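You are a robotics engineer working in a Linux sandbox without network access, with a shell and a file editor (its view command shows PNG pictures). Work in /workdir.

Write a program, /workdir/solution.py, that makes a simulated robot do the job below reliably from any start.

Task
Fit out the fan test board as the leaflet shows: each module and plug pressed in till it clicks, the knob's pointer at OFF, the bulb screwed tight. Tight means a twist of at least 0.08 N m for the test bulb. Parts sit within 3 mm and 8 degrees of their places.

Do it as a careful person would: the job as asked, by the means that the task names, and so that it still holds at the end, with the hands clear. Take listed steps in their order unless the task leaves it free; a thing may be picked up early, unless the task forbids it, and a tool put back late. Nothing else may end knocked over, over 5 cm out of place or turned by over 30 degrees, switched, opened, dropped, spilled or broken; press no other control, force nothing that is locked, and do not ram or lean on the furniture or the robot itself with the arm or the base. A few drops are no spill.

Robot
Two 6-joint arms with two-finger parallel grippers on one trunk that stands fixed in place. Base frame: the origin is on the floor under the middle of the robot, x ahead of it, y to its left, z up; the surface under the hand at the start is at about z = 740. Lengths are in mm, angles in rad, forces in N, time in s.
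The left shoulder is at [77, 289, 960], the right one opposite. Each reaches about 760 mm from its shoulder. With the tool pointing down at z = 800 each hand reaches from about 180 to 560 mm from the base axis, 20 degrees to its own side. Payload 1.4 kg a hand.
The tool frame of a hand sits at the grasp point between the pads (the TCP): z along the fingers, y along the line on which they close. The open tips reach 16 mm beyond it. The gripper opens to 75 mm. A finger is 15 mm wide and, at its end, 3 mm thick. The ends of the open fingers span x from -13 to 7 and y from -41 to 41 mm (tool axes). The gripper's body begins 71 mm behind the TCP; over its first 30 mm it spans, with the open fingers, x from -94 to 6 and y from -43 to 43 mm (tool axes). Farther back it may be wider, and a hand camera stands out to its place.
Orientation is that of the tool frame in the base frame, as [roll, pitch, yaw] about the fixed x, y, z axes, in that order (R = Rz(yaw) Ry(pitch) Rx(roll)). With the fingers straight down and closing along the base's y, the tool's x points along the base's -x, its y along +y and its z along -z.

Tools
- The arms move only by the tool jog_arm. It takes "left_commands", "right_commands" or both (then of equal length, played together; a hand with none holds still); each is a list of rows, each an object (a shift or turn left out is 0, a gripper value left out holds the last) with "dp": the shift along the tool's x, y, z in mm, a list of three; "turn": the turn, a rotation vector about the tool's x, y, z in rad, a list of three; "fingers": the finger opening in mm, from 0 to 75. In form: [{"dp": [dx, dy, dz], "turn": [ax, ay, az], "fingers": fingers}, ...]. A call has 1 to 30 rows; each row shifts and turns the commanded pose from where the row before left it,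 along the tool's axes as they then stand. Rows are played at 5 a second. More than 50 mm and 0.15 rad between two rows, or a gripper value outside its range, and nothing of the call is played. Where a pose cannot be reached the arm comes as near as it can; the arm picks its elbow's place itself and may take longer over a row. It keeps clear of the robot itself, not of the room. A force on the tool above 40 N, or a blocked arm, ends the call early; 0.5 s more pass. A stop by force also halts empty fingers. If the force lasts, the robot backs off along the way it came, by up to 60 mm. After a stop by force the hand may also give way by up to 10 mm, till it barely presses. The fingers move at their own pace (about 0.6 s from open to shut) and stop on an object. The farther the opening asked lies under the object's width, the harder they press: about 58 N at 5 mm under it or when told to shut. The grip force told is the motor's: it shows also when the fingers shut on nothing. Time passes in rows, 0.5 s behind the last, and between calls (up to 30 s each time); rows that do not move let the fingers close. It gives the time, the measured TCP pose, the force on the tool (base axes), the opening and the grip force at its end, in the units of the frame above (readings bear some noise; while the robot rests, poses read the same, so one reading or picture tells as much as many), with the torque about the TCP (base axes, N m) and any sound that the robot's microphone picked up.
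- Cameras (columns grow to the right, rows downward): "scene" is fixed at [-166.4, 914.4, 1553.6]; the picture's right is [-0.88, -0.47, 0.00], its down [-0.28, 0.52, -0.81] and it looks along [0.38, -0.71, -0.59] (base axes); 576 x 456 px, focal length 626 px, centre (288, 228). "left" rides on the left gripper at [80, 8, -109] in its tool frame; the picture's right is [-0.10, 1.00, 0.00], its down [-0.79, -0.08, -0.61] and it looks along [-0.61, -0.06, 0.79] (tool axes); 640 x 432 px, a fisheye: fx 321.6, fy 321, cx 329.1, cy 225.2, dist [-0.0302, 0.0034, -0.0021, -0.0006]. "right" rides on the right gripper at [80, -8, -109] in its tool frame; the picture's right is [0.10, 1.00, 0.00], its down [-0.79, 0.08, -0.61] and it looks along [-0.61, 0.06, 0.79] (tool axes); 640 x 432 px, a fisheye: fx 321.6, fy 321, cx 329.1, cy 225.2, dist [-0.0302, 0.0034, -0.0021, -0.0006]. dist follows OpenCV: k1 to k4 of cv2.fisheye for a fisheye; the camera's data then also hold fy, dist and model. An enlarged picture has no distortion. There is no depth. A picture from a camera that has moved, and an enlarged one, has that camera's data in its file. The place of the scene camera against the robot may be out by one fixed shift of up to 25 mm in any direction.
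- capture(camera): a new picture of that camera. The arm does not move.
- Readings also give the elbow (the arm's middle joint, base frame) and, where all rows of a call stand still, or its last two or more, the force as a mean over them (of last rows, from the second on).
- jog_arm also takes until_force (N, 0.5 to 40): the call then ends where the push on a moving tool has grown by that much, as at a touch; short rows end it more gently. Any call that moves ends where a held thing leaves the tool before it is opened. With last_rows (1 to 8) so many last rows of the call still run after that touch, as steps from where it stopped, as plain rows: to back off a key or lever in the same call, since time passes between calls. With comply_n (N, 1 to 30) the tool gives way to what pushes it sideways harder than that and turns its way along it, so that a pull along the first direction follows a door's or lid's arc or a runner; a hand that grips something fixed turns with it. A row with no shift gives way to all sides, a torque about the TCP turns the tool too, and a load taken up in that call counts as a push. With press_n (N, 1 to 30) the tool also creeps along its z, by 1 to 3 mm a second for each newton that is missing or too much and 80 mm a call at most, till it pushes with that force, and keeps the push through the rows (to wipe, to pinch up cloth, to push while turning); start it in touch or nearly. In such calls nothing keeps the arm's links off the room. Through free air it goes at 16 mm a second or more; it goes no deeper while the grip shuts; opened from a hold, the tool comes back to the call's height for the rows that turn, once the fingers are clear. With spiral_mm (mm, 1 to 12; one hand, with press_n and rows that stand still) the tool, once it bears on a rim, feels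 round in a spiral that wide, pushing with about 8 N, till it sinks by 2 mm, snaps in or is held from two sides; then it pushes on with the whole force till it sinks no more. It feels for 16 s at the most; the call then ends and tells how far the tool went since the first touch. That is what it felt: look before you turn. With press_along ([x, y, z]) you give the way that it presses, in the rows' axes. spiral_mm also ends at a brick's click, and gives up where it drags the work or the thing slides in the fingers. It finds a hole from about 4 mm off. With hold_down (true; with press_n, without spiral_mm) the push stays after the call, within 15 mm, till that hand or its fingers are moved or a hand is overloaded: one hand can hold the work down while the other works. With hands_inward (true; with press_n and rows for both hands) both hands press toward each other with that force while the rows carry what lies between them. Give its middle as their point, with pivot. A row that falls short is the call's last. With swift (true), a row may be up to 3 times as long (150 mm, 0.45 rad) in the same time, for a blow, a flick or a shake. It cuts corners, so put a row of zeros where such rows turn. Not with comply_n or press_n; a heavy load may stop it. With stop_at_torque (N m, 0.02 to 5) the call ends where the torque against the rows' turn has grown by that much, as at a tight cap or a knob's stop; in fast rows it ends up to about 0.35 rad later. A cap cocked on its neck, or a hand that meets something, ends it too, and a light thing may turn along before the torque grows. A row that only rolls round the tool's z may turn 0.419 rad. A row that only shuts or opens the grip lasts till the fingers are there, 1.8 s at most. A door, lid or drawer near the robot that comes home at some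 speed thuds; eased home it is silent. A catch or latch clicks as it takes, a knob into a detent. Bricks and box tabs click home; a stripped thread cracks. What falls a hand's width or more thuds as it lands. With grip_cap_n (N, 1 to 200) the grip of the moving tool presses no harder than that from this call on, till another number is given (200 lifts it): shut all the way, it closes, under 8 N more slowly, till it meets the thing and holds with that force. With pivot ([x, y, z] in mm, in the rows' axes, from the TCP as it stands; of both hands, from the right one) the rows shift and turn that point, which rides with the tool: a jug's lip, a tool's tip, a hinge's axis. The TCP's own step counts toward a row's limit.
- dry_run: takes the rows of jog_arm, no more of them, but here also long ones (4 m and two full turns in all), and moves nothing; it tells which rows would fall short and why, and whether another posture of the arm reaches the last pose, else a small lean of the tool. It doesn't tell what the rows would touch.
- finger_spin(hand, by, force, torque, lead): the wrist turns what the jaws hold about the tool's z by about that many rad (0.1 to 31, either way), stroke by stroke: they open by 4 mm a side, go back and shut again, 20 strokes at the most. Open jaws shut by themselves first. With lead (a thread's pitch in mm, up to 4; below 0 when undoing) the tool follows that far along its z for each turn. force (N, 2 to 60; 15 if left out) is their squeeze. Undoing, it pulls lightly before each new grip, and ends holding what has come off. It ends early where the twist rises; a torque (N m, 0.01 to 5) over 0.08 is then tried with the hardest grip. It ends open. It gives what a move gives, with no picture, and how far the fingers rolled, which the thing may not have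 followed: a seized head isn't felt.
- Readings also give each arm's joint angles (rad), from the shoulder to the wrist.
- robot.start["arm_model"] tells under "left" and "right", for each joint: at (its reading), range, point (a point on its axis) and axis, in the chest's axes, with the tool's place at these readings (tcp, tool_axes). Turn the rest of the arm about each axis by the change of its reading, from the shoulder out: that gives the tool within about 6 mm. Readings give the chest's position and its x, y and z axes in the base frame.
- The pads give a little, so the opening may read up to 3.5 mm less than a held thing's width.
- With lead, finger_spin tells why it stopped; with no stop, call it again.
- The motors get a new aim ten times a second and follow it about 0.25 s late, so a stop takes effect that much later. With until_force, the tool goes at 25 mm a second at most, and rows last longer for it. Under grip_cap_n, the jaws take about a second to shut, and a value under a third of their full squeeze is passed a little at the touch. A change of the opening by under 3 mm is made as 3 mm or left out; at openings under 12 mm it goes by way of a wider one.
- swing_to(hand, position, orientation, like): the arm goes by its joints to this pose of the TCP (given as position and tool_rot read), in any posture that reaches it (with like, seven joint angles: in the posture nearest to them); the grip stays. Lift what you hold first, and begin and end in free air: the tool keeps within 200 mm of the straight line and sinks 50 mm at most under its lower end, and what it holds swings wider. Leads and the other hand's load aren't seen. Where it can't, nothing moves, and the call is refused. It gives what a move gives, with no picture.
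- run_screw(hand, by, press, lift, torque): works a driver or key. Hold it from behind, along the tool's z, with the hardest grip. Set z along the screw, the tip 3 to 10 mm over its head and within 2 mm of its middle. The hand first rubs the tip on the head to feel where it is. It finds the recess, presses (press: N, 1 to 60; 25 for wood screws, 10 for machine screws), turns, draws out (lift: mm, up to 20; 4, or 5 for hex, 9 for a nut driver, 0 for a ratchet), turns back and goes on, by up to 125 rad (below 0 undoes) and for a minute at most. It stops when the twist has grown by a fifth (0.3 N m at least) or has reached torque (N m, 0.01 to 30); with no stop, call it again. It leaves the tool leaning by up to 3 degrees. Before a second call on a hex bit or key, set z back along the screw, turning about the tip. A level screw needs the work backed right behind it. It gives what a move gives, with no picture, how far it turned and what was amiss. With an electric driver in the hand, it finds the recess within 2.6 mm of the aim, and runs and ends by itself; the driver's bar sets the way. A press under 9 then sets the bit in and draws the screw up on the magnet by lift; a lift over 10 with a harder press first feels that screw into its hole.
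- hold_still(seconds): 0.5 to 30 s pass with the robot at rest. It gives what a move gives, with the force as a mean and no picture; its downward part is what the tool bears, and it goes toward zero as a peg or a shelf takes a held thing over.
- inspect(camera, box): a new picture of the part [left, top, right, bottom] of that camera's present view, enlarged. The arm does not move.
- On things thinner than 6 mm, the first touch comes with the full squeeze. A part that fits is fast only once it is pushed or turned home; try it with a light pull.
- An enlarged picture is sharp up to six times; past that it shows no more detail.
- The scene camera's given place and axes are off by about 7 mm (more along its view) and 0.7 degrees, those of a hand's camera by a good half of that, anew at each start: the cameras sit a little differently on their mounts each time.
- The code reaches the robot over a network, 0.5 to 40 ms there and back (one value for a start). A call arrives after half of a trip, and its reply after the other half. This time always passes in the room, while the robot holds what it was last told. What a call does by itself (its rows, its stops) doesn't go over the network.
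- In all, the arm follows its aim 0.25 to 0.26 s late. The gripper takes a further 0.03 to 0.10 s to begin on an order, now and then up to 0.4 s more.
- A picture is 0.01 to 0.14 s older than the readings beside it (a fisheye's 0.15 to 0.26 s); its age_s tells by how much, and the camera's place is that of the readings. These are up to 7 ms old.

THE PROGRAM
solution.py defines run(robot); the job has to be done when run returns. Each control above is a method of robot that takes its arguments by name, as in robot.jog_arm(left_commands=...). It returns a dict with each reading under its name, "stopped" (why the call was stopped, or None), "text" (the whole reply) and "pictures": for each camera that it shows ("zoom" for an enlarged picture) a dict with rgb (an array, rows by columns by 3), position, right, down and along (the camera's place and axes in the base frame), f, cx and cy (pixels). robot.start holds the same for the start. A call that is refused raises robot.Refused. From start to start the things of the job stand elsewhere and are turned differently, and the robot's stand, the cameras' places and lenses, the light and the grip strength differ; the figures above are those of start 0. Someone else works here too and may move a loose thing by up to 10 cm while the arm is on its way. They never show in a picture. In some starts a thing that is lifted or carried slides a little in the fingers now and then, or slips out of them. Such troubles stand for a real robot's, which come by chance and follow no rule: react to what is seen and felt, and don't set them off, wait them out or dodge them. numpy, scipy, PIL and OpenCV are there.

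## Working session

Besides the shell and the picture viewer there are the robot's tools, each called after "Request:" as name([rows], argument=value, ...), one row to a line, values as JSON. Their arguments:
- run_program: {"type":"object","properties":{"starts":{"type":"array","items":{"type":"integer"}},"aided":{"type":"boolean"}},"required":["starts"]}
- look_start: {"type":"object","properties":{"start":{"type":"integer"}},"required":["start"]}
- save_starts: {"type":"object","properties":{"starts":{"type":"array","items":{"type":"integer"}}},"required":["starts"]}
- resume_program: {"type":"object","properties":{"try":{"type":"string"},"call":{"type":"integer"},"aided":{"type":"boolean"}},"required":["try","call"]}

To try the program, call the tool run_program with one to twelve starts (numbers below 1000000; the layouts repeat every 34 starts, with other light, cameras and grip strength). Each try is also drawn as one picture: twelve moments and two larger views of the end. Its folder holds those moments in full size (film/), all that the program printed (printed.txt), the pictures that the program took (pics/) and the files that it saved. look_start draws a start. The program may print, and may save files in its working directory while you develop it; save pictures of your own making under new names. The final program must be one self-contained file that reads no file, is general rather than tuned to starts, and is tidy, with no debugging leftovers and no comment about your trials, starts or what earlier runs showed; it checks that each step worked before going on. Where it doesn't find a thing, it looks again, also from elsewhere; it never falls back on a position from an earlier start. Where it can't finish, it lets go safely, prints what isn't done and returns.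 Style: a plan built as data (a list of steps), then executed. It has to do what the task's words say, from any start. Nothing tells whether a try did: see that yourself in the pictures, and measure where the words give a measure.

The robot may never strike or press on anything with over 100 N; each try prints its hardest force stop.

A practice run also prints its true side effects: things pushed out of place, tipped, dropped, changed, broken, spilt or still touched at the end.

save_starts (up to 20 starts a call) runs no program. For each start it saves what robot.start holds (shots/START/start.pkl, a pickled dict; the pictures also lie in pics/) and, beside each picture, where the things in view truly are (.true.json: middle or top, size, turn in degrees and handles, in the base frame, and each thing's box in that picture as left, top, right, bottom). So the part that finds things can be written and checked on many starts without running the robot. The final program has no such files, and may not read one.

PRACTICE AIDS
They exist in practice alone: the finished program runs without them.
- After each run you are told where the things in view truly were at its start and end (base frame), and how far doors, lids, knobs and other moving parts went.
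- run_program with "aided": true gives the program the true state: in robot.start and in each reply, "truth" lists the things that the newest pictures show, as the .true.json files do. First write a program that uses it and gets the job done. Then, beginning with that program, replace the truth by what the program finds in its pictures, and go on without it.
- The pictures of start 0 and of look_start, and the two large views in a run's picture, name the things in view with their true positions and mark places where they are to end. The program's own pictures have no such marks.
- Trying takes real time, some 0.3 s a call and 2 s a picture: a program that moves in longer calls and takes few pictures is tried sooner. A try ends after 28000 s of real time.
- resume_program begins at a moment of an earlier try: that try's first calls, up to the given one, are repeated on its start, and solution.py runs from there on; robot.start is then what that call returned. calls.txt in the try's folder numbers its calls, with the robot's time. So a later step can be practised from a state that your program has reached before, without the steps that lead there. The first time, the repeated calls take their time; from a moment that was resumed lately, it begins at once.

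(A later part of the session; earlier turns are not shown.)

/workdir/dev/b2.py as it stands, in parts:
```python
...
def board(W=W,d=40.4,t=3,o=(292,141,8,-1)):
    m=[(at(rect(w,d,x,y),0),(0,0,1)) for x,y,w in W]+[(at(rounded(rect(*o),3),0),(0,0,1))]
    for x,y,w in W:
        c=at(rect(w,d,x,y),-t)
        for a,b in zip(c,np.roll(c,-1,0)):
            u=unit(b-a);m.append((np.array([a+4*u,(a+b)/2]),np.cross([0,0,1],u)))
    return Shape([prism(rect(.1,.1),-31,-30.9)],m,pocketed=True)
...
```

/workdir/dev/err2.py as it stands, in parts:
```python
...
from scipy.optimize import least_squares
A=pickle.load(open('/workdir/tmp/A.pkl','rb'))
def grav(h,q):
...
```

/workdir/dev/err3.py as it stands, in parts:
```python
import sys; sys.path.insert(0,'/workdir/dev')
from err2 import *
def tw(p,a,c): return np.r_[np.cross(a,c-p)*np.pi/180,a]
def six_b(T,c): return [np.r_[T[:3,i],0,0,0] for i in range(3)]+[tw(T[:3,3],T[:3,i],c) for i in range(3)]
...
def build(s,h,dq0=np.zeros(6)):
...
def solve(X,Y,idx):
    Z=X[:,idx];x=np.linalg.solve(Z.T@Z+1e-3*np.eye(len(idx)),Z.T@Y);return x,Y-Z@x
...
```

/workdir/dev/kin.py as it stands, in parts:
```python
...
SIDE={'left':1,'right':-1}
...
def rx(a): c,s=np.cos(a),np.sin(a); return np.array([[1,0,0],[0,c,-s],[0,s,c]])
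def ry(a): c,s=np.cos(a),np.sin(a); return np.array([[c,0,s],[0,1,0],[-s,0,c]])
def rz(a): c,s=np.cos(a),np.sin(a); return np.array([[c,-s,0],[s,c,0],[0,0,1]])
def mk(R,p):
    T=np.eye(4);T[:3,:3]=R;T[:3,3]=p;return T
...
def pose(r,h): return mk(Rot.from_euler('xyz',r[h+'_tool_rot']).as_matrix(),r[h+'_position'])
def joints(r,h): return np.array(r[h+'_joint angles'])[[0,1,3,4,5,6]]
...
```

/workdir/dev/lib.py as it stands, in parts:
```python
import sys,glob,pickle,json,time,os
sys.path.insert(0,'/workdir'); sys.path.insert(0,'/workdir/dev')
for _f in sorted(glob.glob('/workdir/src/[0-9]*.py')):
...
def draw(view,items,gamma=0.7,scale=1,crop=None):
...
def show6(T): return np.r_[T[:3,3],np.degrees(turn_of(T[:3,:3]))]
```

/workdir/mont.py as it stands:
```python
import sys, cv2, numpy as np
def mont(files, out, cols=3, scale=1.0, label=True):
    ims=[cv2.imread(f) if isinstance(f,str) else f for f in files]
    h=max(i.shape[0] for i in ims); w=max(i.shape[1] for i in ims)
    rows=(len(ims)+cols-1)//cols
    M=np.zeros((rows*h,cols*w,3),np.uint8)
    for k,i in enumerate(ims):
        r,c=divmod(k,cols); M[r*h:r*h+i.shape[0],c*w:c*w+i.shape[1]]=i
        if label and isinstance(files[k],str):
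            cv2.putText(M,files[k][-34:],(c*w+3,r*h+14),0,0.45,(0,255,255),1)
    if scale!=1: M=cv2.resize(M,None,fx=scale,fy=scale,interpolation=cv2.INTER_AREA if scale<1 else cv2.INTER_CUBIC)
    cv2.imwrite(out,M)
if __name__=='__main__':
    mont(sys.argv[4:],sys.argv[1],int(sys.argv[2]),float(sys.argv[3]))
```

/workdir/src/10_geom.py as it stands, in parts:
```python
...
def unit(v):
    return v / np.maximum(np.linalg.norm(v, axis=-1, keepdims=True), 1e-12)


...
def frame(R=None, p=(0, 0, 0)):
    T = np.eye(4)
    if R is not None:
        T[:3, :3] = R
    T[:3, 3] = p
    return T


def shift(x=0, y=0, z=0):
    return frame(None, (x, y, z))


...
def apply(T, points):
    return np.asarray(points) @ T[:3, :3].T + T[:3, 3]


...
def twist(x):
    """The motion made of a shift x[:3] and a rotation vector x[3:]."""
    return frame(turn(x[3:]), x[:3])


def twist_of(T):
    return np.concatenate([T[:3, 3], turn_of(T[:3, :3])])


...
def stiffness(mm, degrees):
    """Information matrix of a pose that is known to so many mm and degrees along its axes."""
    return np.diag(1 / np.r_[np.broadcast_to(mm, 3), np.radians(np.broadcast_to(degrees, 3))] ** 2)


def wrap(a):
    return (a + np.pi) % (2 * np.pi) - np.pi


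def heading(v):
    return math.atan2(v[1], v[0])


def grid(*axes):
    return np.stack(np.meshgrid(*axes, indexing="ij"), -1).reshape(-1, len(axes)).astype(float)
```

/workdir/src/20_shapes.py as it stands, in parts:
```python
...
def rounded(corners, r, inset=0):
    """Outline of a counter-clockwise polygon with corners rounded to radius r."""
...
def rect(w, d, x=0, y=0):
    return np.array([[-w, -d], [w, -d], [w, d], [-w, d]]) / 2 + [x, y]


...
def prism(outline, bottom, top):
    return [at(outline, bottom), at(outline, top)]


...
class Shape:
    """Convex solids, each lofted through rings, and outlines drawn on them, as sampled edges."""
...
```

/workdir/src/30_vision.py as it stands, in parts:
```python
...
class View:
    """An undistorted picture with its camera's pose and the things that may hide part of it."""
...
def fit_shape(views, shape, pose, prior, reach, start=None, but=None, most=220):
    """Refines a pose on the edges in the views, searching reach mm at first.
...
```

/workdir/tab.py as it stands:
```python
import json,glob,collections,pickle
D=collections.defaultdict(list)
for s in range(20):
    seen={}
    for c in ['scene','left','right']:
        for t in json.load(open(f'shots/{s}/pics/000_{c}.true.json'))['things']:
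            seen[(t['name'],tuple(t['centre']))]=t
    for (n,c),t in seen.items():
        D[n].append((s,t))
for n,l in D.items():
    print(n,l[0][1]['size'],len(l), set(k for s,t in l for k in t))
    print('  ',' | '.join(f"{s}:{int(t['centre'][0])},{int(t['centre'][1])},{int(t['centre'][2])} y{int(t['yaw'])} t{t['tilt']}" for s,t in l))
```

```bash
cd /workdir; sed -e 's#tmp/A.pkl#tmp/A2.pkl#' dev/err2.py > dev/err2b.py; sed -e 's/from err2 import/from err2b import/' dev/err3.py > dev/err3b.py; python3 dev/err3b.py | cut -c1-150
```

```text
board3 0.886 [-0.68 -1.43 -0.49 -0.94 -0.98 -1.38] ['board4', 'dir0']
dir0 0.792 [0.17 0.14 0.15 0.15 0.18 0.19] ['cos2_2', 'dir4']
cos2_2 0.721 [-0.09  0.02 -0.11  0.8  -0.16  1.11] ['board4', 'dir4']
dir4 0.655 [0.16 0.19 0.18 0.16 0.2  0.28] ['board4', 'quad4']
sin3_2 0.586 [ 0.21 -0.27  0.04 -1.91  0.31 -1.63] ['cos4_2', 'gs3']
gs3 0.541 [0.25 0.07 0.24 0.03 0.3  0.05] ['len3', 'sin2_1']
sin2_1 0.494 [0.16 0.32 0.17 0.25 0.17 0.3 ] ['comp1', 'lin1']
board4 0.471 [-0.19  0.23 -0.2   0.13 -0.44  0.56] ['sin2_4', 'quad4']
dir3 0.453 [0.07 0.09 0.07 0.07 0.05 0.09] ['len3', 'dir5']
dir5 0.44 [0.04 0.06 0.05 0.11 0.05 0.08] ['dir1', 'len3']
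dir1 0.428 [0.03 0.05 0.02 0.08 0.06 0.05] ['len3', 'len1']
len1 0.418 [ 0.54  0.74  0.91 -1.2   0.76 -1.62] ['comp3', 'len3']
sin2_4 0.409 [0.16 0.18 0.24 0.05 0.31 0.17] ['quad4', 'lin4']
len3 0.397 [-1.36 -1.53  0.07 -2.89  0.91 -5.77] ['twist3', 'comp3']
twist3 0.388 [ 0.15 -0.28  0.03 -0.32  0.22 -0.45] ['cos3_2', 'sin2_2']
comp3 0.381 [0.25 0.26 0.41 0.25 0.59 0.02] ['cos3_2', 'dir2']
mount0 [-0.47  0.25  0.58  0.07  0.06  0.06]
mount1 [-0.7  -1.15  0.41  0.51 -3.87 -0.76]
mount2 [ 2.93 -7.96 -2.4  -2.22  5.17  6.06]
mount3 [0.26 0.13 0.38 0.15 0.16 0.09]
mount4 [-0.67 -0.25  0.56 -0.17  0.15 -0.  ]
mount5 [ 0.19  0.25 -1.11  0.05 -0.79  0.49]
board0 [ 1.27 -0.6   0.81  0.77  5.81 -4.13]
board1 [-4.07 -7.09 -2.63 -6.16 -5.55 -7.66]
board2 [ -5.63  -8.87  -6.59  -1.09 -12.02  -8.66]
off0 [0.08 0.19 0.03 0.19 0.07 0.4 ]
off1 [0.64 0.8  0.37 0.23 0.63 0.54]
off2 [-0.15  0.38 -0.05  2.46 -0.19  2.86]
off3 [ 0.04 -0.12  0.09 -0.65  0.09 -0.99]
off4 [-0.6  -0.9  -0.57 -0.51 -1.07 -0.96]
off5 [ 0.55  0.46 -0.11  0.24  0.58  0.73]
board3 [-1.15 -1.78 -0.99 -1.3  -1.48 -1.89]
dir0 [0.18 0.17 0.16 0.17 0.2  0.21]
cos2_2 [-0.11  0.32  0.09  3.33 -0.05  3.05]
dir4 [0.12 0.14 0.12 0.16 0.12 0.23]
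sin3_2 [ 0.09 -0.2  -0.06 -1.8   0.06 -1.55]
gs3 [0.19 0.11 0.14 0.12 0.19 0.16]
sin2_1 [0.2  0.31 0.23 0.36 0.31 0.33]
board4 [-0.11  0.16 -0.11  0.05 -0.37  0.27]
dir3 [0.05 0.08 0.05 0.09 0.03 0.1 ]
dir5 [0.04 0.06 0.06 0.12 0.05 0.09]
dir1 [0.04 0.05 0.03 0.08 0.08 0.04]
len1 [ 0.16  0.59  0.53 -1.39  0.46 -1.37]
sin2_4 [0.22 0.24 0.26 0.15 0.32 0.38]
len3 [-1.07 -0.69  0.62 -1.93  1.72 -5.46]
twist3 [ 0.2  -0.27  0.12 -0.29  0.31 -0.45]
comp3 [0.25 0.26 0.41 0.25 0.59 0.02]
[array([0.35, 0.36, 0.34, 0.22, 0.37, 0.27]), array([0.36, 0.32, 0.36, 0.27, 0.35, 0.25]), array([0.38, 0.25, 0.4 , 0.21, 0.3 , 0.24]), array([0.43, 0
```

```bash
cd /workdir; cat > dev/err4.py <<'E'
import sys; sys.path.insert(0,'/workdir/dev')
from err3b import *
import lib
def build2(s,h,dq0):
    X,Y,N=build(s,h,dq0);n=len(Y)//6;w=np.array([1,1,1,4,4,4.])
    X=X.reshape(n,6,-1)/w[None,:,None];Y=Y.reshape(n,6)/w
    Ls=[l for l in A[s] if l['h']==h];b=B0[s];B=mk(rz(np.radians(b[3])-np.pi/2),b[:3]);ex=[]
    for k,l in enumerate(Ls):
        C=B@np.linalg.inv(l['T']);c=C[:3,3]
        G=np.array(six_b(B,c)).T;sc=np.r_[1,1,1,[180/np.pi]*3]
        cov=G@(np.linalg.inv(l['info'])*sc*sc[:,None])@G.T*1.0
        J=X[k][:,[N.index('off%d'%j) for j in range(6)]]
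        cov=cov+J@np.diag(np.array([.04,.03,.03,.05,.05,.05])**2)@J.T+np.diag([.1,.1,.1,.02,.02,.02])**2
        Wt=np.linalg.inv(np.linalg.cholesky(cov))
        p0=np.array([60,300.*SIDE[h],960])
        e=np.array([tw(p0,np.array([0,1.,0]),c),tw(p0,np.array([1.*SIDE[h],0,0]),c),np.r_[1,0,0,0,0,0],np.r_[0,SIDE[h],0,0,0,0],np.r_[0,0,1,0,0,0]]).T
        ex.append((Wt@np.c_[X[k],e],Wt@Y[k]))
    return np.vstack([a for a,_ in ex]),np.concatenate([b for _,b in ex]),N+['tiltY','tiltX','bx','by','bz']
D=[]
for s in A:
    for h in SIDE:
        X,Y,N=build(s,h);idx=[i for i,n in enumerate(N) if n[:3] in('mou','off') or n in('board0','board1','board2')]
        x,_=solve(X,Y,idx);dq=np.array([x[idx.index(N.index('off%d'%j))] for j in range(6)])
        X,Y,N=build2(s,h,dq);D.append((s,h,X,Y,dq))
def glob(own,start,shared,show=False):
    cols={};blocks=[]
    for s,h,X,Y,dq in D:
        m={}
        for n in own: m[cols.setdefault((n,s,h),len(cols))]=N.index(n)
        for n in start: m[cols.setdefault((n,s),len(cols))]=N.index(n)
        for n in shared: m[cols.setdefault((n,),len(cols))]=N.index(n)
        blocks.append(m)
    Z=np.vstack([np.zeros((len(d[3]),len(cols))) for d in D]);Y=np.concatenate([d[3] for d in D]);o=0
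    for d,m in zip(D,blocks):
        for c,i in m.items(): Z[o:o+len(d[3]),c]=d[2][:,i]
        o+=len(d[3])
    pr=np.array([{'mount0':1,'mount1':1,'mount2':5,'mount3':.4,'mount4':.4,'mount5':.4}.get(k[0],30) for k in cols])
    H=Z.T@Z+np.diag(1/pr**2);x=np.linalg.solve(H,Z.T@Y);r=Y-Z@x;sd=np.sqrt(np.diag(np.linalg.inv(H)))*r.std()
    if show:
        for n in own+start+shared: print('  ',n,np.array([x[c]+(dict(((d[0],d[1]),d[4]) for d in D)[k[1:]][int(n[3])] if n[:3]=='off' else 0) for k,c in cols.items() if k[0]==n]),'+-',np.mean([sd[c] for k,c in cols.items() if k[0]==n]).round(2))
    return r.std()
own=['mount%d'%i for i in range(6)]+['off%d'%i for i in range(6)];start=['board0','board1','board2','board5'];shared=[]
print(glob(own,start,shared))
for it in range(14):
    sc=sorted([(glob(own,start,shared+[n]),n,0) for n in N if n not in own+start+shared and n[:3] not in('sin','cos','qua')]+[(glob(own+[n],start,[m for m in shared if m!=n])*1.012,n,1) for n in N if n not in own+start and n[:3] not in('sin','cos','qua')])
    v,n,k=sc[0];print(round(v,3),n,k,[(round(a,3),b,c) for a,b,c in sc[1:4]])
    if k: own.append(n);shared=[m for m in shared if m!=n]
    else: shared.append(n)
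glob(own,start,shared,True)
E
python3 dev/err4.py | sed 's/np.float64//g'| cut -c1-150
```

```text
2.60304522833951
2.332 board3 1 [((2.338), 'board3', 0), ((2.34), 'tiltY', 1), ((2.343), 'tiltY', 0)]
2.096 dir0 0 [((2.119), 'dir0', 1), ((2.192), 'dir4', 0), ((2.216), 'dir4', 1)]
1.99 len2 1 [((2.0), 'rad', 1), ((2.003), 'dir4', 0), ((2.012), 'len3', 0)]
1.845 dir4 0 [((1.858), 'dir4', 1), ((1.883), 'tiltX', 0), ((1.894), 'tiltX', 1)]
1.752 gs3 0 [((1.759), 'comp3', 0), ((1.763), 'len3', 0), ((1.765), 'gs3', 1)]
1.724 dir3 0 [((1.724), 'lin1', 0), ((1.727), 'tiltX', 0), ((1.729), 'dir5', 0)]
1.691 lin1 0 [((1.695), 'tiltX', 0), ((1.696), 'lin2', 0), ((1.698), 'comp4', 0)]
1.653 len1 1 [((1.663), 'tiltX', 0), ((1.663), 'comp4', 0), ((1.665), 'dir5', 0)]
1.607 dir5 0 [((1.61), 'comp4', 0), ((1.611), 'tiltX', 0), ((1.611), 'gs4', 0)]
1.582 comp4 0 [((1.584), 'gs4', 0), ((1.584), 'lin4', 0), ((1.586), 'tiltX', 0)]
1.558 comp3 0 [((1.562), 'comp1', 0), ((1.562), 'dir1', 0), ((1.565), 'comp3', 1)]
1.53 comp1 0 [((1.533), 'dir1', 0), ((1.54), 'tiltY', 1), ((1.546), 'comp1', 1)]
1.511 dir1 0 [((1.511), 'tiltY', 1), ((1.517), 'by', 1), ((1.523), 'bz', 1)]
1.489 tiltY 1 [((1.497), 'by', 1), ((1.497), 'dir2', 0), ((1.502), 'bz', 1)]
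   mount0 [-0.92 -0.08  1.74 -0.13  0.78 -0.37] +- 0.98
   mount1 [-0.66 -1.41 -0.17  1.26 -2.35  1.56] +- 0.5
   mount2 [ 2.21 -7.71 -1.89 -3.72  2.45  1.59] +- 0.63
   mount3 [0.24 0.14 0.38 0.23 0.16 0.  ] +- 0.05
   mount4 [-0.52 -0.13  0.22 -0.14 -0.06  0.04] +- 0.27
   mount5 [-0.01 -0.04 -0.6  -0.06 -0.42  0.17] +- 0.36
   off0 [ 0.93 -0.68  2.08 -1.9  -0.35 -0.84] +- 0.15
   off1 [1.06 1.52 0.81 1.9  1.32 3.07] +- 0.22
   off2 [ 0.06  0.63  0.44 -1.94  0.59 -2.69] +- 0.24
   off3 [-1.05 -0.1  -1.66  3.98  3.81  5.09] +- 0.22
   off4 [ 1.26 -0.26 -0.76  0.43 -1.55 -1.49] +- 0.06
   off5 [ 1.7  -0.1  -1.81 -1.89  1.57 -0.98] +- 0.45
   board3 [ 1.19  1.27  2.21  0.78 -7.15 -7.84] +- 2.03
   len2 [ 0.67  1.33  1.48 -3.47 -0.01 -6.19] +- 0.67
   len1 [-0.55 -0.32 -0.17 -2.25 -1.49 -2.87] +- 0.46
   tiltY [-2.3  -2.91 -3.22 -2.06  5.84  6.44] +- 2.02
   board0 [-0.4   6.11  3.73] +- 1.31
   board1 [  3.41   3.9  -24.14] +- 6.26
   board2 [  9.85  12.93 -51.67] +- 14.11
   board5 [ 0.02 -0.77 -0.35] +- 0.15
   dir0 [0.17] +- 0.01
   dir4 [0.13] +- 0.01
   gs3 [0.1] +- 0.02
   dir3 [0.06] +- 0.01
   lin1 [1.45] +- 0.21
   dir5 [0.07] +- 0.01
   comp4 [0.81] +- 0.13
   comp3 [0.5] +- 0.08
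   comp1 [-0.13] +- 0.03
   dir1 [0.05] +- 0.01
```

```bash
cd /workdir; cat > dev/err5.py <<'E'
import sys; sys.path.insert(0,'/workdir/dev')
src=open('/workdir/dev/err4.py').read().split("own=['mount")[0]
exec(src)
fixed=dict(dir0=.17,dir1=.05,dir2=.04,dir3=.06,dir4=.13,dir5=.07,gs3=.1,comp3=.5,comp4=.8)
own=['mount%d'%i for i in range(6)]+['off%d'%i for i in range(6)]+['board0','board1','board2','board3','board4']
for s,h,X,Y,dq in D:
    Y=Y-sum(v*X[:,N.index(k)] for k,v in fixed.items())
    idx=[N.index(n) for n in own];x,r=solve(X,Y,idx)
    Ls=[l for l in A[s] if l['h']==h]
    sc=sorted((solve(X,Y,idx+[i])[1].std(),N[i],solve(X,Y,idx+[i])[0][-1]) for i in range(len(N)) if i not in idx)
    print(s,h,r.std().round(2),' '.join('%s %.2f (%.2f)'%(n,v,c) for v,n,c in sc[:6]))
    if h=='right' and s==5:
        for k,l in sorted(enumerate(Ls),key=lambda a:joints(a[1],h)[2]):
            J=X[6*k:6*k+6][:,[N.index('off%d'%j) for j in range(6)]]
            print(np.degrees(joints(l,h)).round(0),np.linalg.solve(J.T@J+np.eye(6)*4,J.T@r[6*k:6*k+6]),np.linalg.norm(r[6*k:6*k+6]).round(1))
E
python3 dev/err5.py | sed 's/np.float64//g'| cut -c1-170
```

```text
0 left 0.78 comp1 0.62 (0.04) lin1 0.63 (0.29) sin2_1 0.64 (0.19) sin3_1 0.70 (0.12) quad2 0.72 (-0.05) lin2 0.72 (-0.17)
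0 right 0.87 lin1 0.74 (0.29) comp1 0.74 (0.04) sin2_1 0.75 (0.20) cos3_1 0.82 (-0.08) cos2_1 0.82 (-0.12) quad1 0.82 (0.17)
2 left 0.77 sin2_1 0.60 (0.21) comp1 0.62 (0.04) lin1 0.63 (0.29) sin3_1 0.65 (0.14) sin4_1 0.72 (0.07) quad2 0.72 (-0.04)
2 right 2.97 cos2_2 2.29 (0.82) quad1 2.46 (1.00) sin4_1 2.59 (-0.36) cos2_1 2.61 (-0.61) sin4_2 2.62 (0.29) len2 2.71 (-5.53)
5 left 1.08 sin2_1 1.00 (0.18) bend2 1.00 (-0.29) lin1 1.00 (0.27) comp1 1.00 (0.03) sin3_1 1.02 (0.12) quad2 1.03 (-0.06)
5 right 2.79 cos2_2 1.81 (1.17) quad1 2.27 (1.06) sin4_2 2.29 (0.32) sin4_1 2.33 (-0.42) cos2_1 2.41 (-0.66) sin3_2 2.41 (0.56)
[ 43.  60.  23.  79. 105.  61.] [-0.2   0.42  0.4   0.51 -0.34 -0.1 ] 19.9
[ 37.  35.  61.  78. 101. 105.] [ 0.11  0.01 -0.3  -0.12  0.15  0.01] 6.8
[50. 36. 62. 62. 99. 49.] [-0.04 -0.08 -0.19 -0.03  0.19 -0.09] 6.5
[ 32.  25.  67.  75.  96. -23.] [ 0.13  0.13 -0.33 -0.06  0.01  0.12] 5.6
[ 7. 35. 68. 84. 58. 86.] [ 0.15  0.14 -0.38  0.05  0.02  0.2 ] 4.3
[ 56.  22.  73.  61. 104.  81.] [-0.19 -0.13  0.16 -0.27 -0.06 -0.16] 4.0
[26. 35. 79. 52. 81. 76.] [ 0.05 -0.03 -0.26  0.26 -0.06  0.01] 4.0
[ 8. 40. 83. 58. 56. 64.] [ 0.2  -0.02 -0.22  0.56  0.1   0.08] 6.2
[32. 14. 89. 72. 82. 66.] [-0.17  0.11 -0.13 -0.17  0.04 -0.16] 4.8
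[ 54.   9.  90.  73. 107. 102.] [-0.23 -0.1   0.28 -0.46  0.01 -0.14] 4.8
[36. 12. 96. 52. 87. -0.] [ 0.05 -0.18  0.23 -0.06  0.01  0.07] 2.3
[ 27.  12.  98.  46.  88. -15.] [ 0.18 -0.24  0.26 -0.08  0.09  0.12] 3.0
[ 48.   7. 102.  63. 100.  47.] [-0.19 -0.08  0.28 -0.26 -0.13 -0.11] 2.8
[ 52.   8. 102.  58. 111.  73.] [-0.22 -0.18  0.37 -0.42 -0.11 -0.11] 3.6
[ 19.  11. 106.  48.  60. 111.] [-0.08 -0.23  0.34  0.03  0.02 -0.11] 5.0
[ 15. -23. 116.  65.  87. -32.] [ 0.58 -0.25  0.74 -0.71  0.23  0.49] 5.9
```

```bash
cd /workdir; sed -i 's/^D=\[\]$/D=[]\nfor s in A: A[s]=[l for l in A[s] if joints(l,l["h"])[2]>0.6]/' dev/err4.py; sed -i "s/shared=\[\]$/shared=['dir0','dir1','dir2','dir3','dir4','dir5','gs3','comp1']/; s/for it in range(14)/for it in range(7)/" dev/err4.py; python3 dev/err4.py | sed 's/np.float64//g'| cut -c1-150
```

```text
1.6242726147151076
0.941 tiltY 1 [((0.948), 'board3', 1), ((0.952), 'tiltY', 0), ((0.955), 'board3', 0)]
0.857 comp4 0 [((0.86), 'comp4', 1), ((0.86), 'lin4', 0), ((0.864), 'lin4', 1)]
0.799 by 1 [((0.828), 'lin3', 0), ((0.829), 'comp3', 0), ((0.831), 'lin3', 1)]
0.756 comp3 0 [((0.758), 'lin3', 0), ((0.762), 'lin3', 1), ((0.762), 'board4', 1)]
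0.73 board4 1 [((0.736), 'tiltX', 1), ((0.744), 'bend2', 1), ((0.75), 'gs4', 1)]
0.706 bend2 1 [((0.708), 'twist3', 1), ((0.716), 'lin3', 0), ((0.716), 'twist2', 0)]
0.688 lat 1 [((0.688), 'bend3', 1), ((0.69), 'twist3', 1), ((0.691), 'tiltX', 1)]
   mount0 [-0.98 -0.1   1.84  0.    0.7  -0.1 ] +- 0.45
   mount1 [-0.38 -1.37  0.68  0.38 -3.12 -0.13] +- 0.22
   mount2 [ 2.08 -8.17 -3.07 -2.11  3.7   4.48] +- 0.29
   mount3 [0.26 0.11 0.37 0.19 0.2  0.03] +- 0.02
   mount4 [-0.53 -0.13  0.23 -0.11 -0.08  0.1 ] +- 0.13
   mount5 [ 0.02 -0.03 -0.62 -0.09 -0.4   0.12] +- 0.17
   off0 [ 1.04 -0.75  1.44 -1.32 -0.52 -0.1 ] +- 0.06
   off1 [ 0.21  0.58 -0.14  0.16  0.3   0.64] +- 0.09
   off2 [-0.12  0.43  0.05  0.55  0.13 -0.19] +- 0.11
   off3 [-0.92  0.01 -1.32  2.26  4.18  3.71] +- 0.09
   off4 [ 1.33 -0.28 -0.72  0.47 -1.65 -1.69] +- 0.03
   off5 [ 1.78 -0.07 -1.91 -1.85  2.13 -0.32] +- 0.21
   tiltY [-1.13 -1.56 -0.93 -1.24 -1.35 -1.32] +- 0.06
   by [-0.32 -0.42 -0.41 -1.56  4.44  4.3 ] +- 11.79
   board4 [ 0.07  0.08 -0.03 -0.06 -0.27  0.43] +- 0.05
   bend2 [-0.02  0.04  0.04  0.02 -0.33  0.11] +- 0.05
   lat [ 0.29 -0.54  0.08 -0.63  1.38 -1.04] +- 0.29
   board0 [0.11 1.17 0.14] +- 11.78
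   board1 [-0.63 -0.6  -0.96] +- 0.28
   board2 [1.9  1.56 0.92] +- 0.49
   board5 [-0.04 -0.16 -0.02] +- 0.04
   dir0 [0.17] +- 0.0
   dir1 [0.07] +- 0.01
   dir2 [0.03] +- 0.0
   dir3 [0.06] +- 0.01
   dir4 [0.12] +- 0.01
   dir5 [0.07] +- 0.01
   gs3 [0.11] +- 0.01
   comp1 [0.05] +- 0.0
   comp4 [0.88] +- 0.08
   comp3 [0.31] +- 0.04
```

```bash
cd /workdir
python3 - <<'E'
import pickle,cv2,numpy as np,sys
sys.path.insert(0,'.')
from mont import mont
L=pickle.load(open('runs/007_start0/log.pkl','rb'))
def g(i):
    im=L[i]['pic']['rgb'][...,::-1];im=(255*(im/255.)**.7).astype(np.uint8).copy();cv2.putText(im,str(i),(5,30),0,1,(0,0,255),2);return im
mont([g(i) for i in (12,13,17,21,25,29,32,33,36,37,40,41,56,60,64,65,76,77,80,81,84,85,88,89,90,92,93,94)],'tmp/m.png',7,0.42)
E
```

```text
(no output)
```

View /workdir/tmp/m.png

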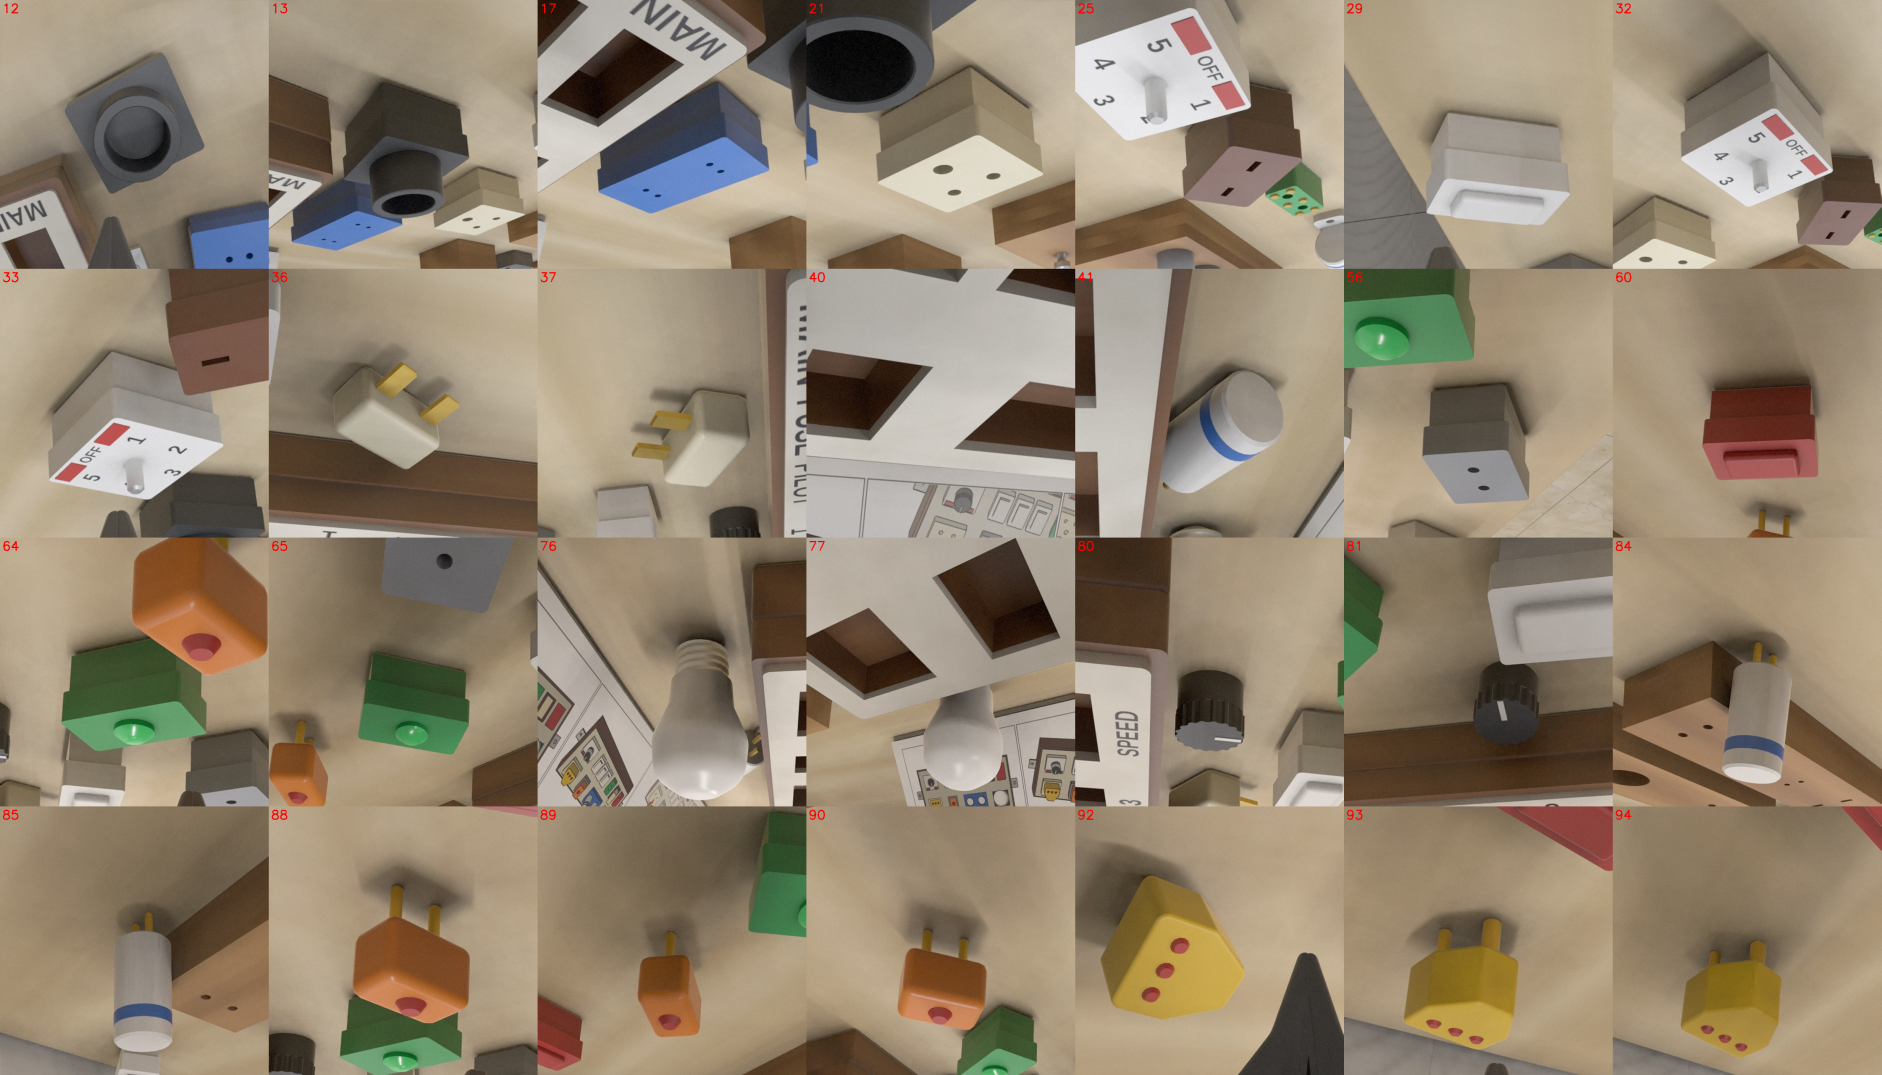

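```bash
cd /workdir; python3 tab.py | tail -4 | cut -c1-700; cat > src/35_kinematics.py <<'E'
# ---------------------------------------------------------------- the arms' geometry

SIDES = {"left": 1, "right": -1}
DOWN = np.diag([-1.0, 1.0, -1.0])
JOINT_LOW = np.array([-2.5, -1.45, 0.5, -1.49, 0.1, -2.01])
JOINT_HIGH = np.array([2.9, 1.98, 2.95, 1.49, 3.04, 2.01])
FOREARM, FOREARM_RISE = math.hypot(245, 60), math.atan2(60, 245)
GEAR_PLAY = np.radians([0.17, 0.07, 0.03, 0.06, 0.12, 0.07])
GEAR_GIVE = np.radians([0, 0.05, 0, 0.31, 0.88, 0])


def chain(side, q):
    """The tool's pose, and a point and the axis of each joint, at the joint angles q."""
    R1, p1 = rz(-side * q[0]), np.array([60, 300.0 * side, 960])
    p2, R2 = p1 + 20 * R1[:, 0], R1 @ ry(q[1])
    p3, R3 = p2 + 264 * R2[:, 2], R2 @ ry(q[2] - np.pi / 2)
    p4, R4 = p3 + R3 @ [245, 0, 60], R3 @ ry(q[3] - np.pi / 2)
    p5, R5 = p4 - 74 * R4[:, 2], R4 @ rx(side * (q[4] - np.pi / 2))
    R6 = R5 @ rz(side * q[5])
    axes = [-side * R1[:, 2], R1[:, 1], R1[:, 1], R1[:, 1], side * R4[:, 0], side * R5[:, 2]]
    return frame(R6 @ DOWN, p5 + R6 @ [-44, 0, -166.3]), np.array([p1, p2, p3, p4, p5, p5]), np.array(axes)


def angles(side, T):
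    """The joint angles, elbow up, that give the tool's pose T; None beyond the arm's length."""
    wrist = T[:3, 3] - 166.3 * T[:3, 2] - 44 * T[:3, 0] - [60, 300.0 * side, 960]
    bearing = heading(wrist)
    R = rz(-bearing) @ T[:3, :3] @ DOWN
    pitch, roll = math.atan2(R[0, 2], R[2, 2]), -math.asin(min(1, max(-1, R[1, 2])))
    spin = heading((ry(pitch) @ rx(roll)).T @ R[:, 0])
    out, up = math.hypot(wrist[0], wrist[1]) - 20 + 74 * math.sin(pitch), wrist[2] + 74 * math.cos(pitch)
    cosine = (out * out + up * up - 264 ** 2 - FOREARM ** 2) / (2 * 264 * FOREARM)
    if abs(cosine) > 1:
        return None
    bend = math.acos(cosine)
    shoulder = math.atan2(out, up) - math.atan2(FOREARM * math.sin(bend), 264 + FOREARM * cosine)
    elbow = bend + FOREARM_RISE
    return np.array([-side * bearing, shoulder, elbow, wrap(pitch - shoulder - elbow + np.pi), side * roll + np.pi / 2, side * spin])


def jacobian(side, q, point=None):
    """How a point that rides on the tool shifts, and the tool turns, with each joint."""
    T, points, axes = chain(side, q)
    return np.vstack([np.cross(axes, (T[:3, 3] if point is None else point) - points).T, axes.T])


def sag(side, q):
    """How far the gears give under the arm's own weight."""
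    T, points, axes = chain(side, q)
    masses = np.array([0, 1.4, 1.0, 0.47, 0.4, 0.8])
    centres = np.vstack([(points[:-1] + points[1:]) / 2, apply(T, [-38, 0, -100])])
    moments = np.cumsum((masses[:, None] * centres)[::-1], 0)[::-1] - np.cumsum(masses[::-1])[::-1, None] * points
    torque = 9.81e-3 * (axes[:, 1] * moments[:, 0] - axes[:, 0] * moments[:, 1])
    bend = GEAR_GIVE * torque
    bend[3] += math.radians(0.11) * math.tanh(torque[3] / 0.05)
    return bend


def pointing(position, yaw=0.0, tilt=0.0):
    """A tool pose with the fingers closing level, leaning by tilt from straight down towards yaw."""
    return frame(rz(yaw) @ ry(-tilt) @ DOWN, position)


class Calibration:
    """What lies between an arm's readings and the truth: joint zeros, camera mount and base."""

    SPREAD = np.r_[np.radians([1.5, 1, 1, 3, 1.5, 1.5]), 1.5, 1.5, 5, np.radians([0.3] * 3), 2, 2, 2, np.radians([0.4, 0.6])]

    def __init__(self, side, errors=np.zeros(17)):
        self.side, self.errors = side, errors
        right, along = unit(np.array([-0.0979 * side, 0.9952, 0])), unit(np.array([-0.6095, -0.06 * side, 0.7905]))
        down = unit(np.cross(along, right))
        self.mount = frame(np.c_[np.cross(down, along), down, along], [80, 8 * side, -109.3]) @ twist(errors[6:12])
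        shoulder = shift(60, 300 * side, 960)
        self.base = shoulder @ twist(np.r_[errors[12:16], errors[16] + math.radians(-1.2), 0]) @ inv(shoulder)

    def tool(self, q, play=0):
        return self.base @ chain(self.side, q + self.errors[:6] + GEAR_PLAY * play + sag(self.side, q))[0]

    def joints(self, T, rough=False):
        """The joint readings at which the tool truly has the pose T; None out of reach."""
        q = angles(self.side, inv(self.base) @ T)
        if q is None:
            return None
        q = q - self.errors[:6]
        q = q if rough else q - sag(self.side, q)
        return q if (q > JOINT_LOW).all() and (q < JOINT_HIGH).all() else None


Sighting = namedtuple("Sighting", "hand q play seen information")


def calibrate(sightings, board):
    """Fits both arms' errors and the level board's pose to sightings of the board."""
    def misfit(sighting, calibration, T):
        return twist_of(inv(calibration.tool(sighting.q, sighting.play) @ calibration.mount @ sighting.seen) @ T)

    x, step, z = np.zeros(38), 1e-5, board[2, 3]
    spread = np.r_[Calibration.SPREAD, Calibration.SPREAD, 100, 100, 10, 1]
    for _ in range(5):
        normal, push = np.diag(1 / spread ** 2), -x / spread ** 2
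        boards = [board @ twist(np.r_[b[:3], 0, 0, b[3]]) for b in x[34:] + np.vstack([np.zeros(4), np.eye(4) * step])]
        models = {}
        for k, (hand, side) in enumerate(SIDES.items()):
            own = np.arange(17) + 17 * k
            trials = [Calibration(side, e) for e in x[own] + np.vstack([np.zeros(17), np.eye(17) * step])]
            models[hand], index = trials[0], np.r_[own, 34:38]
            for s in (s for s in sightings if s.hand == hand):
                r = misfit(s, trials[0], boards[0])
                J = (np.array([misfit(s, c, boards[0]) for c in trials[1:]] + [misfit(s, trials[0], b) for b in boards[1:]]) - r).T / step
                W = np.linalg.inv(np.linalg.inv(s.information) + J[:, :6] @ J[:, :6].T * math.radians(0.04) ** 2)
                W = W / (1 + r @ W @ r / 12)
                normal[np.ix_(index, index)] += J.T @ W @ J
                push[index] -= J.T @ W @ r
        x = x + np.linalg.solve(normal, push)
    models = {hand: Calibration(side, x[17 * k:17 * k + 17]) for k, (hand, side) in enumerate(SIDES.items())}
    return models, board @ twist(np.r_[x[34:37], 0, 0, x[37]])


E
cat > dev/c1.py <<'E'
from lib import *
from b2 import board
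import kin
S=board()
L=pickle.load(open('runs/007_start0/log.pkl','rb'))
def qp(l):
    h=l['h'];q=angles(SIDES[h],kin.pose(l,h))
    return q,np.clip(np.degrees(q-angles(SIDES[h],l['cmd']))/np.array([.2,.6,.6,.6,.6,.5]),-1,1)
if __name__=='__main__':
    sg=[]
    for i in list(range(12))+list(range(43,55)):
        l=L[i];p=l['pic'];h=l['h'];q,pl=qp(l);c=Calibration(SIDES[h]);v=View(p,c.tool(q,pl)@c.mount);best=None
        for d in grid([-20,0,20],[-20,0,20]):
            B=frame(rz(-np.pi/2),[479+d[0],22+d[1],778]);f=fit_shape([v],S,B,stiffness(20,4),14)
            if best is None or f.score>best.score: best=f
        f=fit_shape([v],S,best.pose,stiffness(20,4),2,most=600)
        if f.score>.55 and q[2]>.6: sg.append(Sighting(h,q,pl,inv(v.camera)@f.pose,f.information))
    t=time.time();M,B=calibrate(sg,frame(rz(-np.pi/2),[479,22,780]));print(len(sg),time.time()-t,show6(B))
    for h in M: e=M[h].errors;print(np.degrees(e[:6]),e[6:9],np.degrees(e[9:12]),e[12:15],np.degrees(e[15:]))
    R=np.array([show6(inv(B)@M[s.hand].tool(s.q,s.play)@M[s.hand].mount@s.seen) for s in sg]);print(R.std(0))
    pickle.dump(({h:M[h].errors for h in M},B),open('tmp/cal7.pkl','wb'))
E
python3 dev/c1.py
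```

```text
regulator knob [24.0, 24.0, 19.0] 20 {'tilt', 'box', 'size', 'centre', 'foot_top_z', 'yaw', 'name'}
   0:384,-45,749 y88 t0 | 1:400,-389,749 y113 t0 | 2:365,-418,749 y21 t0 | 3:367,-248,749 y-149 t0 | 4:313,-135,749 y-53 t0 | 5:269,-329,749 y123 t0 | 6:518,-450,749 y-106 t0 | 7:452,-208,749 y-23 t0 | 8:298,-15,749 y157 t0 | 9:536,-368,749 y-20 t0 | 10:311,-146,749 y-51 t0 | 11:395,-146,749 y-125 t0 | 12:413,-364,749 y107 t0 | 13:417,-91,749 y-43 t0 | 14:428,-239,749 y126 t0 | 15:657,-413,749 y-41 t0 | 16:346,75,749 y14 t0 | 17:361,-527,749 y5 t0 | 18:343,-323,749 y77 t0 | 19:362,-224,749 y112 t0
test capacitor [24.0, 24.0, 53.0] 40 {'tilt', 'box', 'size', 'centre', 'foot_top_z', 'yaw', 'name'}
   0:566,36,752 y-28 t90 | 0:416,-320,766 y1 t6 | 1:367,-191,752 y29 t90 | 1:387,-132,752 y-119 t90 | 2:271,-161,752 y29 t90 | 2:422,-359,752 y113 t90 | 3:420,-421,752 y-162 t90 | 3:439,-325,766 y68 t4 | 4:482,-279,759 y-1 t46 | 4:488,-117,752 y-57 t90 | 5:447,-350,752 y-77 t90 | 5:249,-42,752 y-34 t90 | 6:574,-109,752 y122 t90 | 6:319,-245,752 y-45 t90 | 7:412,-224,752 y-69 t90 | 7:681,-14,752 y80 t90 | 8:372,-329,752 y-165 t90 | 8:534,-349,752 y118 t90 | 9:489,-266,752 y156 t90 | 9:389,-266,752 y-162 t90 | 10:405,-53,752 y55 t90 | 10:460,-372,752 y-77 t90 | 11:452,-363,752 y-76 t90 | 11:238,-342,752 y6 t90 | 12:308,-178,752 y20 t90 | 12:403,-211,752 y-1 t90 | 13:521,-168,752 y-103 t90 | 13
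24 0.2659461498260498 [478.54  23.6  781.81   0.     0.   -90.53]
[ 0.91  0.2   0.08 -1.18  1.26  1.4 ] [-1.58 -0.63  2.22] [ 0.16 -0.33 -0.16] [-0.28 -0.52  0.72] [0.05 0.12]
[-0.73  0.42  0.23  0.19 -0.24 -0.17] [-0.11 -1.55 -7.91] [-0.   -0.12 -0.09] [ 0.28  0.52 -0.79] [-0.17 -0.17]
[0.57 0.4  0.36 0.1  0.07 0.08]
```

```bash
cd /workdir; cat > dev/p1.py <<'E'
from lib import *
from c1 import L,qp
from rect import rectify
E_,B=pickle.load(open('tmp/cal7.pkl','rb'));M={h:Calibration(SIDES[h],E_[h]) for h in E_}
def view(i):
    l=L[i];c=M[l['h']];return View(l['pic'],c.tool(*qp(l))@c.mount)
def module(w,extra=(),marks=(),hb=15,ht=27,r=2.5):
    return Shape([prism(rect(w-4,40),0,hb),prism(rounded(rect(w,44),r),hb,ht),*extra],marks,1.5)
TR={'holder':(48,range(12,16),396,208,97),'cap':(74,range(16,20),493,232,-9),'three':(48,range(20,24),431,306,-176),'fuse':(30,range(24,28),336,344,127),
 'rock1':(26,range(28,31),257,113,-120),'reg':(48,range(31,35),331,275,83),'two':(32,range(55,59),273,-26,34),'main':(26,range(59,63),283,-263,77),'pilot':(26,range(63,67),325,-97,121),
 'rock2':(26,range(67,71),338,-16,-3),'rock3':(26,range(71,75),488,-434,-154)}
if __name__=='__main__':
    ims=[];P={}
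    for n,(w,idx,x,y,a) in TR.items():
        S=module(w);V=[view(i) for i in idx];T0=frame(rz(np.radians(a)),[x,y,740])
        f=fit_shape(V,S,T0,stiffness(5,[.01,.01,3]),5);print(n,round(f.score,2),show6(f.pose@inv(frame(T0[:3,:3])))-np.r_[T0[:3,3],0,0,0])
        fs=[fit_shape([v],S,f.pose,stiffness(2,.3),2,most=500) for v in V];P[n]=[g.pose for g in fs]
        if n in('cap','three','reg','two','main','rock1'): ims.append(draw(V[1],[(S,fs[1].pose)],scale=2,crop=600))
    pickle.dump(P,open('tmp/P.pkl','wb'))
    mont(ims,'tmp/m.png',3)
E
python3 dev/p1.py
```

```text
holder 0.39 [ 3.88 -3.51  1.72  0.   -0.   -0.37]
cap 0.5 [ 4.05 -3.6   2.28  0.   -0.   -0.27]
three 0.47 [ 4.69 -3.66  2.73  0.   -0.   -0.88]
fuse 0.26 [ 5.28 -2.05  0.55  0.   -0.   -2.9 ]
rock1 0.53 [ 3.14 -1.43  2.45 -0.   -0.   -0.2 ]
reg 0.51 [ 4.48 -2.96  2.31 -0.   -0.   -0.44]
two 0.46 [ 3.69 -1.97  0.39  0.   -0.   -0.38]
main 0.49 [ 0.38 -2.75  1.46 -0.   -0.   -0.45]
pilot 0.39 [ 1.31 -3.88  1.    0.    0.   -0.18]
rock2 0.52 [ 1.44 -3.45  1.53 -0.   -0.   -0.63]
rock3 0.49 [-3.09 -4.84  2.91 -0.   -0.   -0.52]
```

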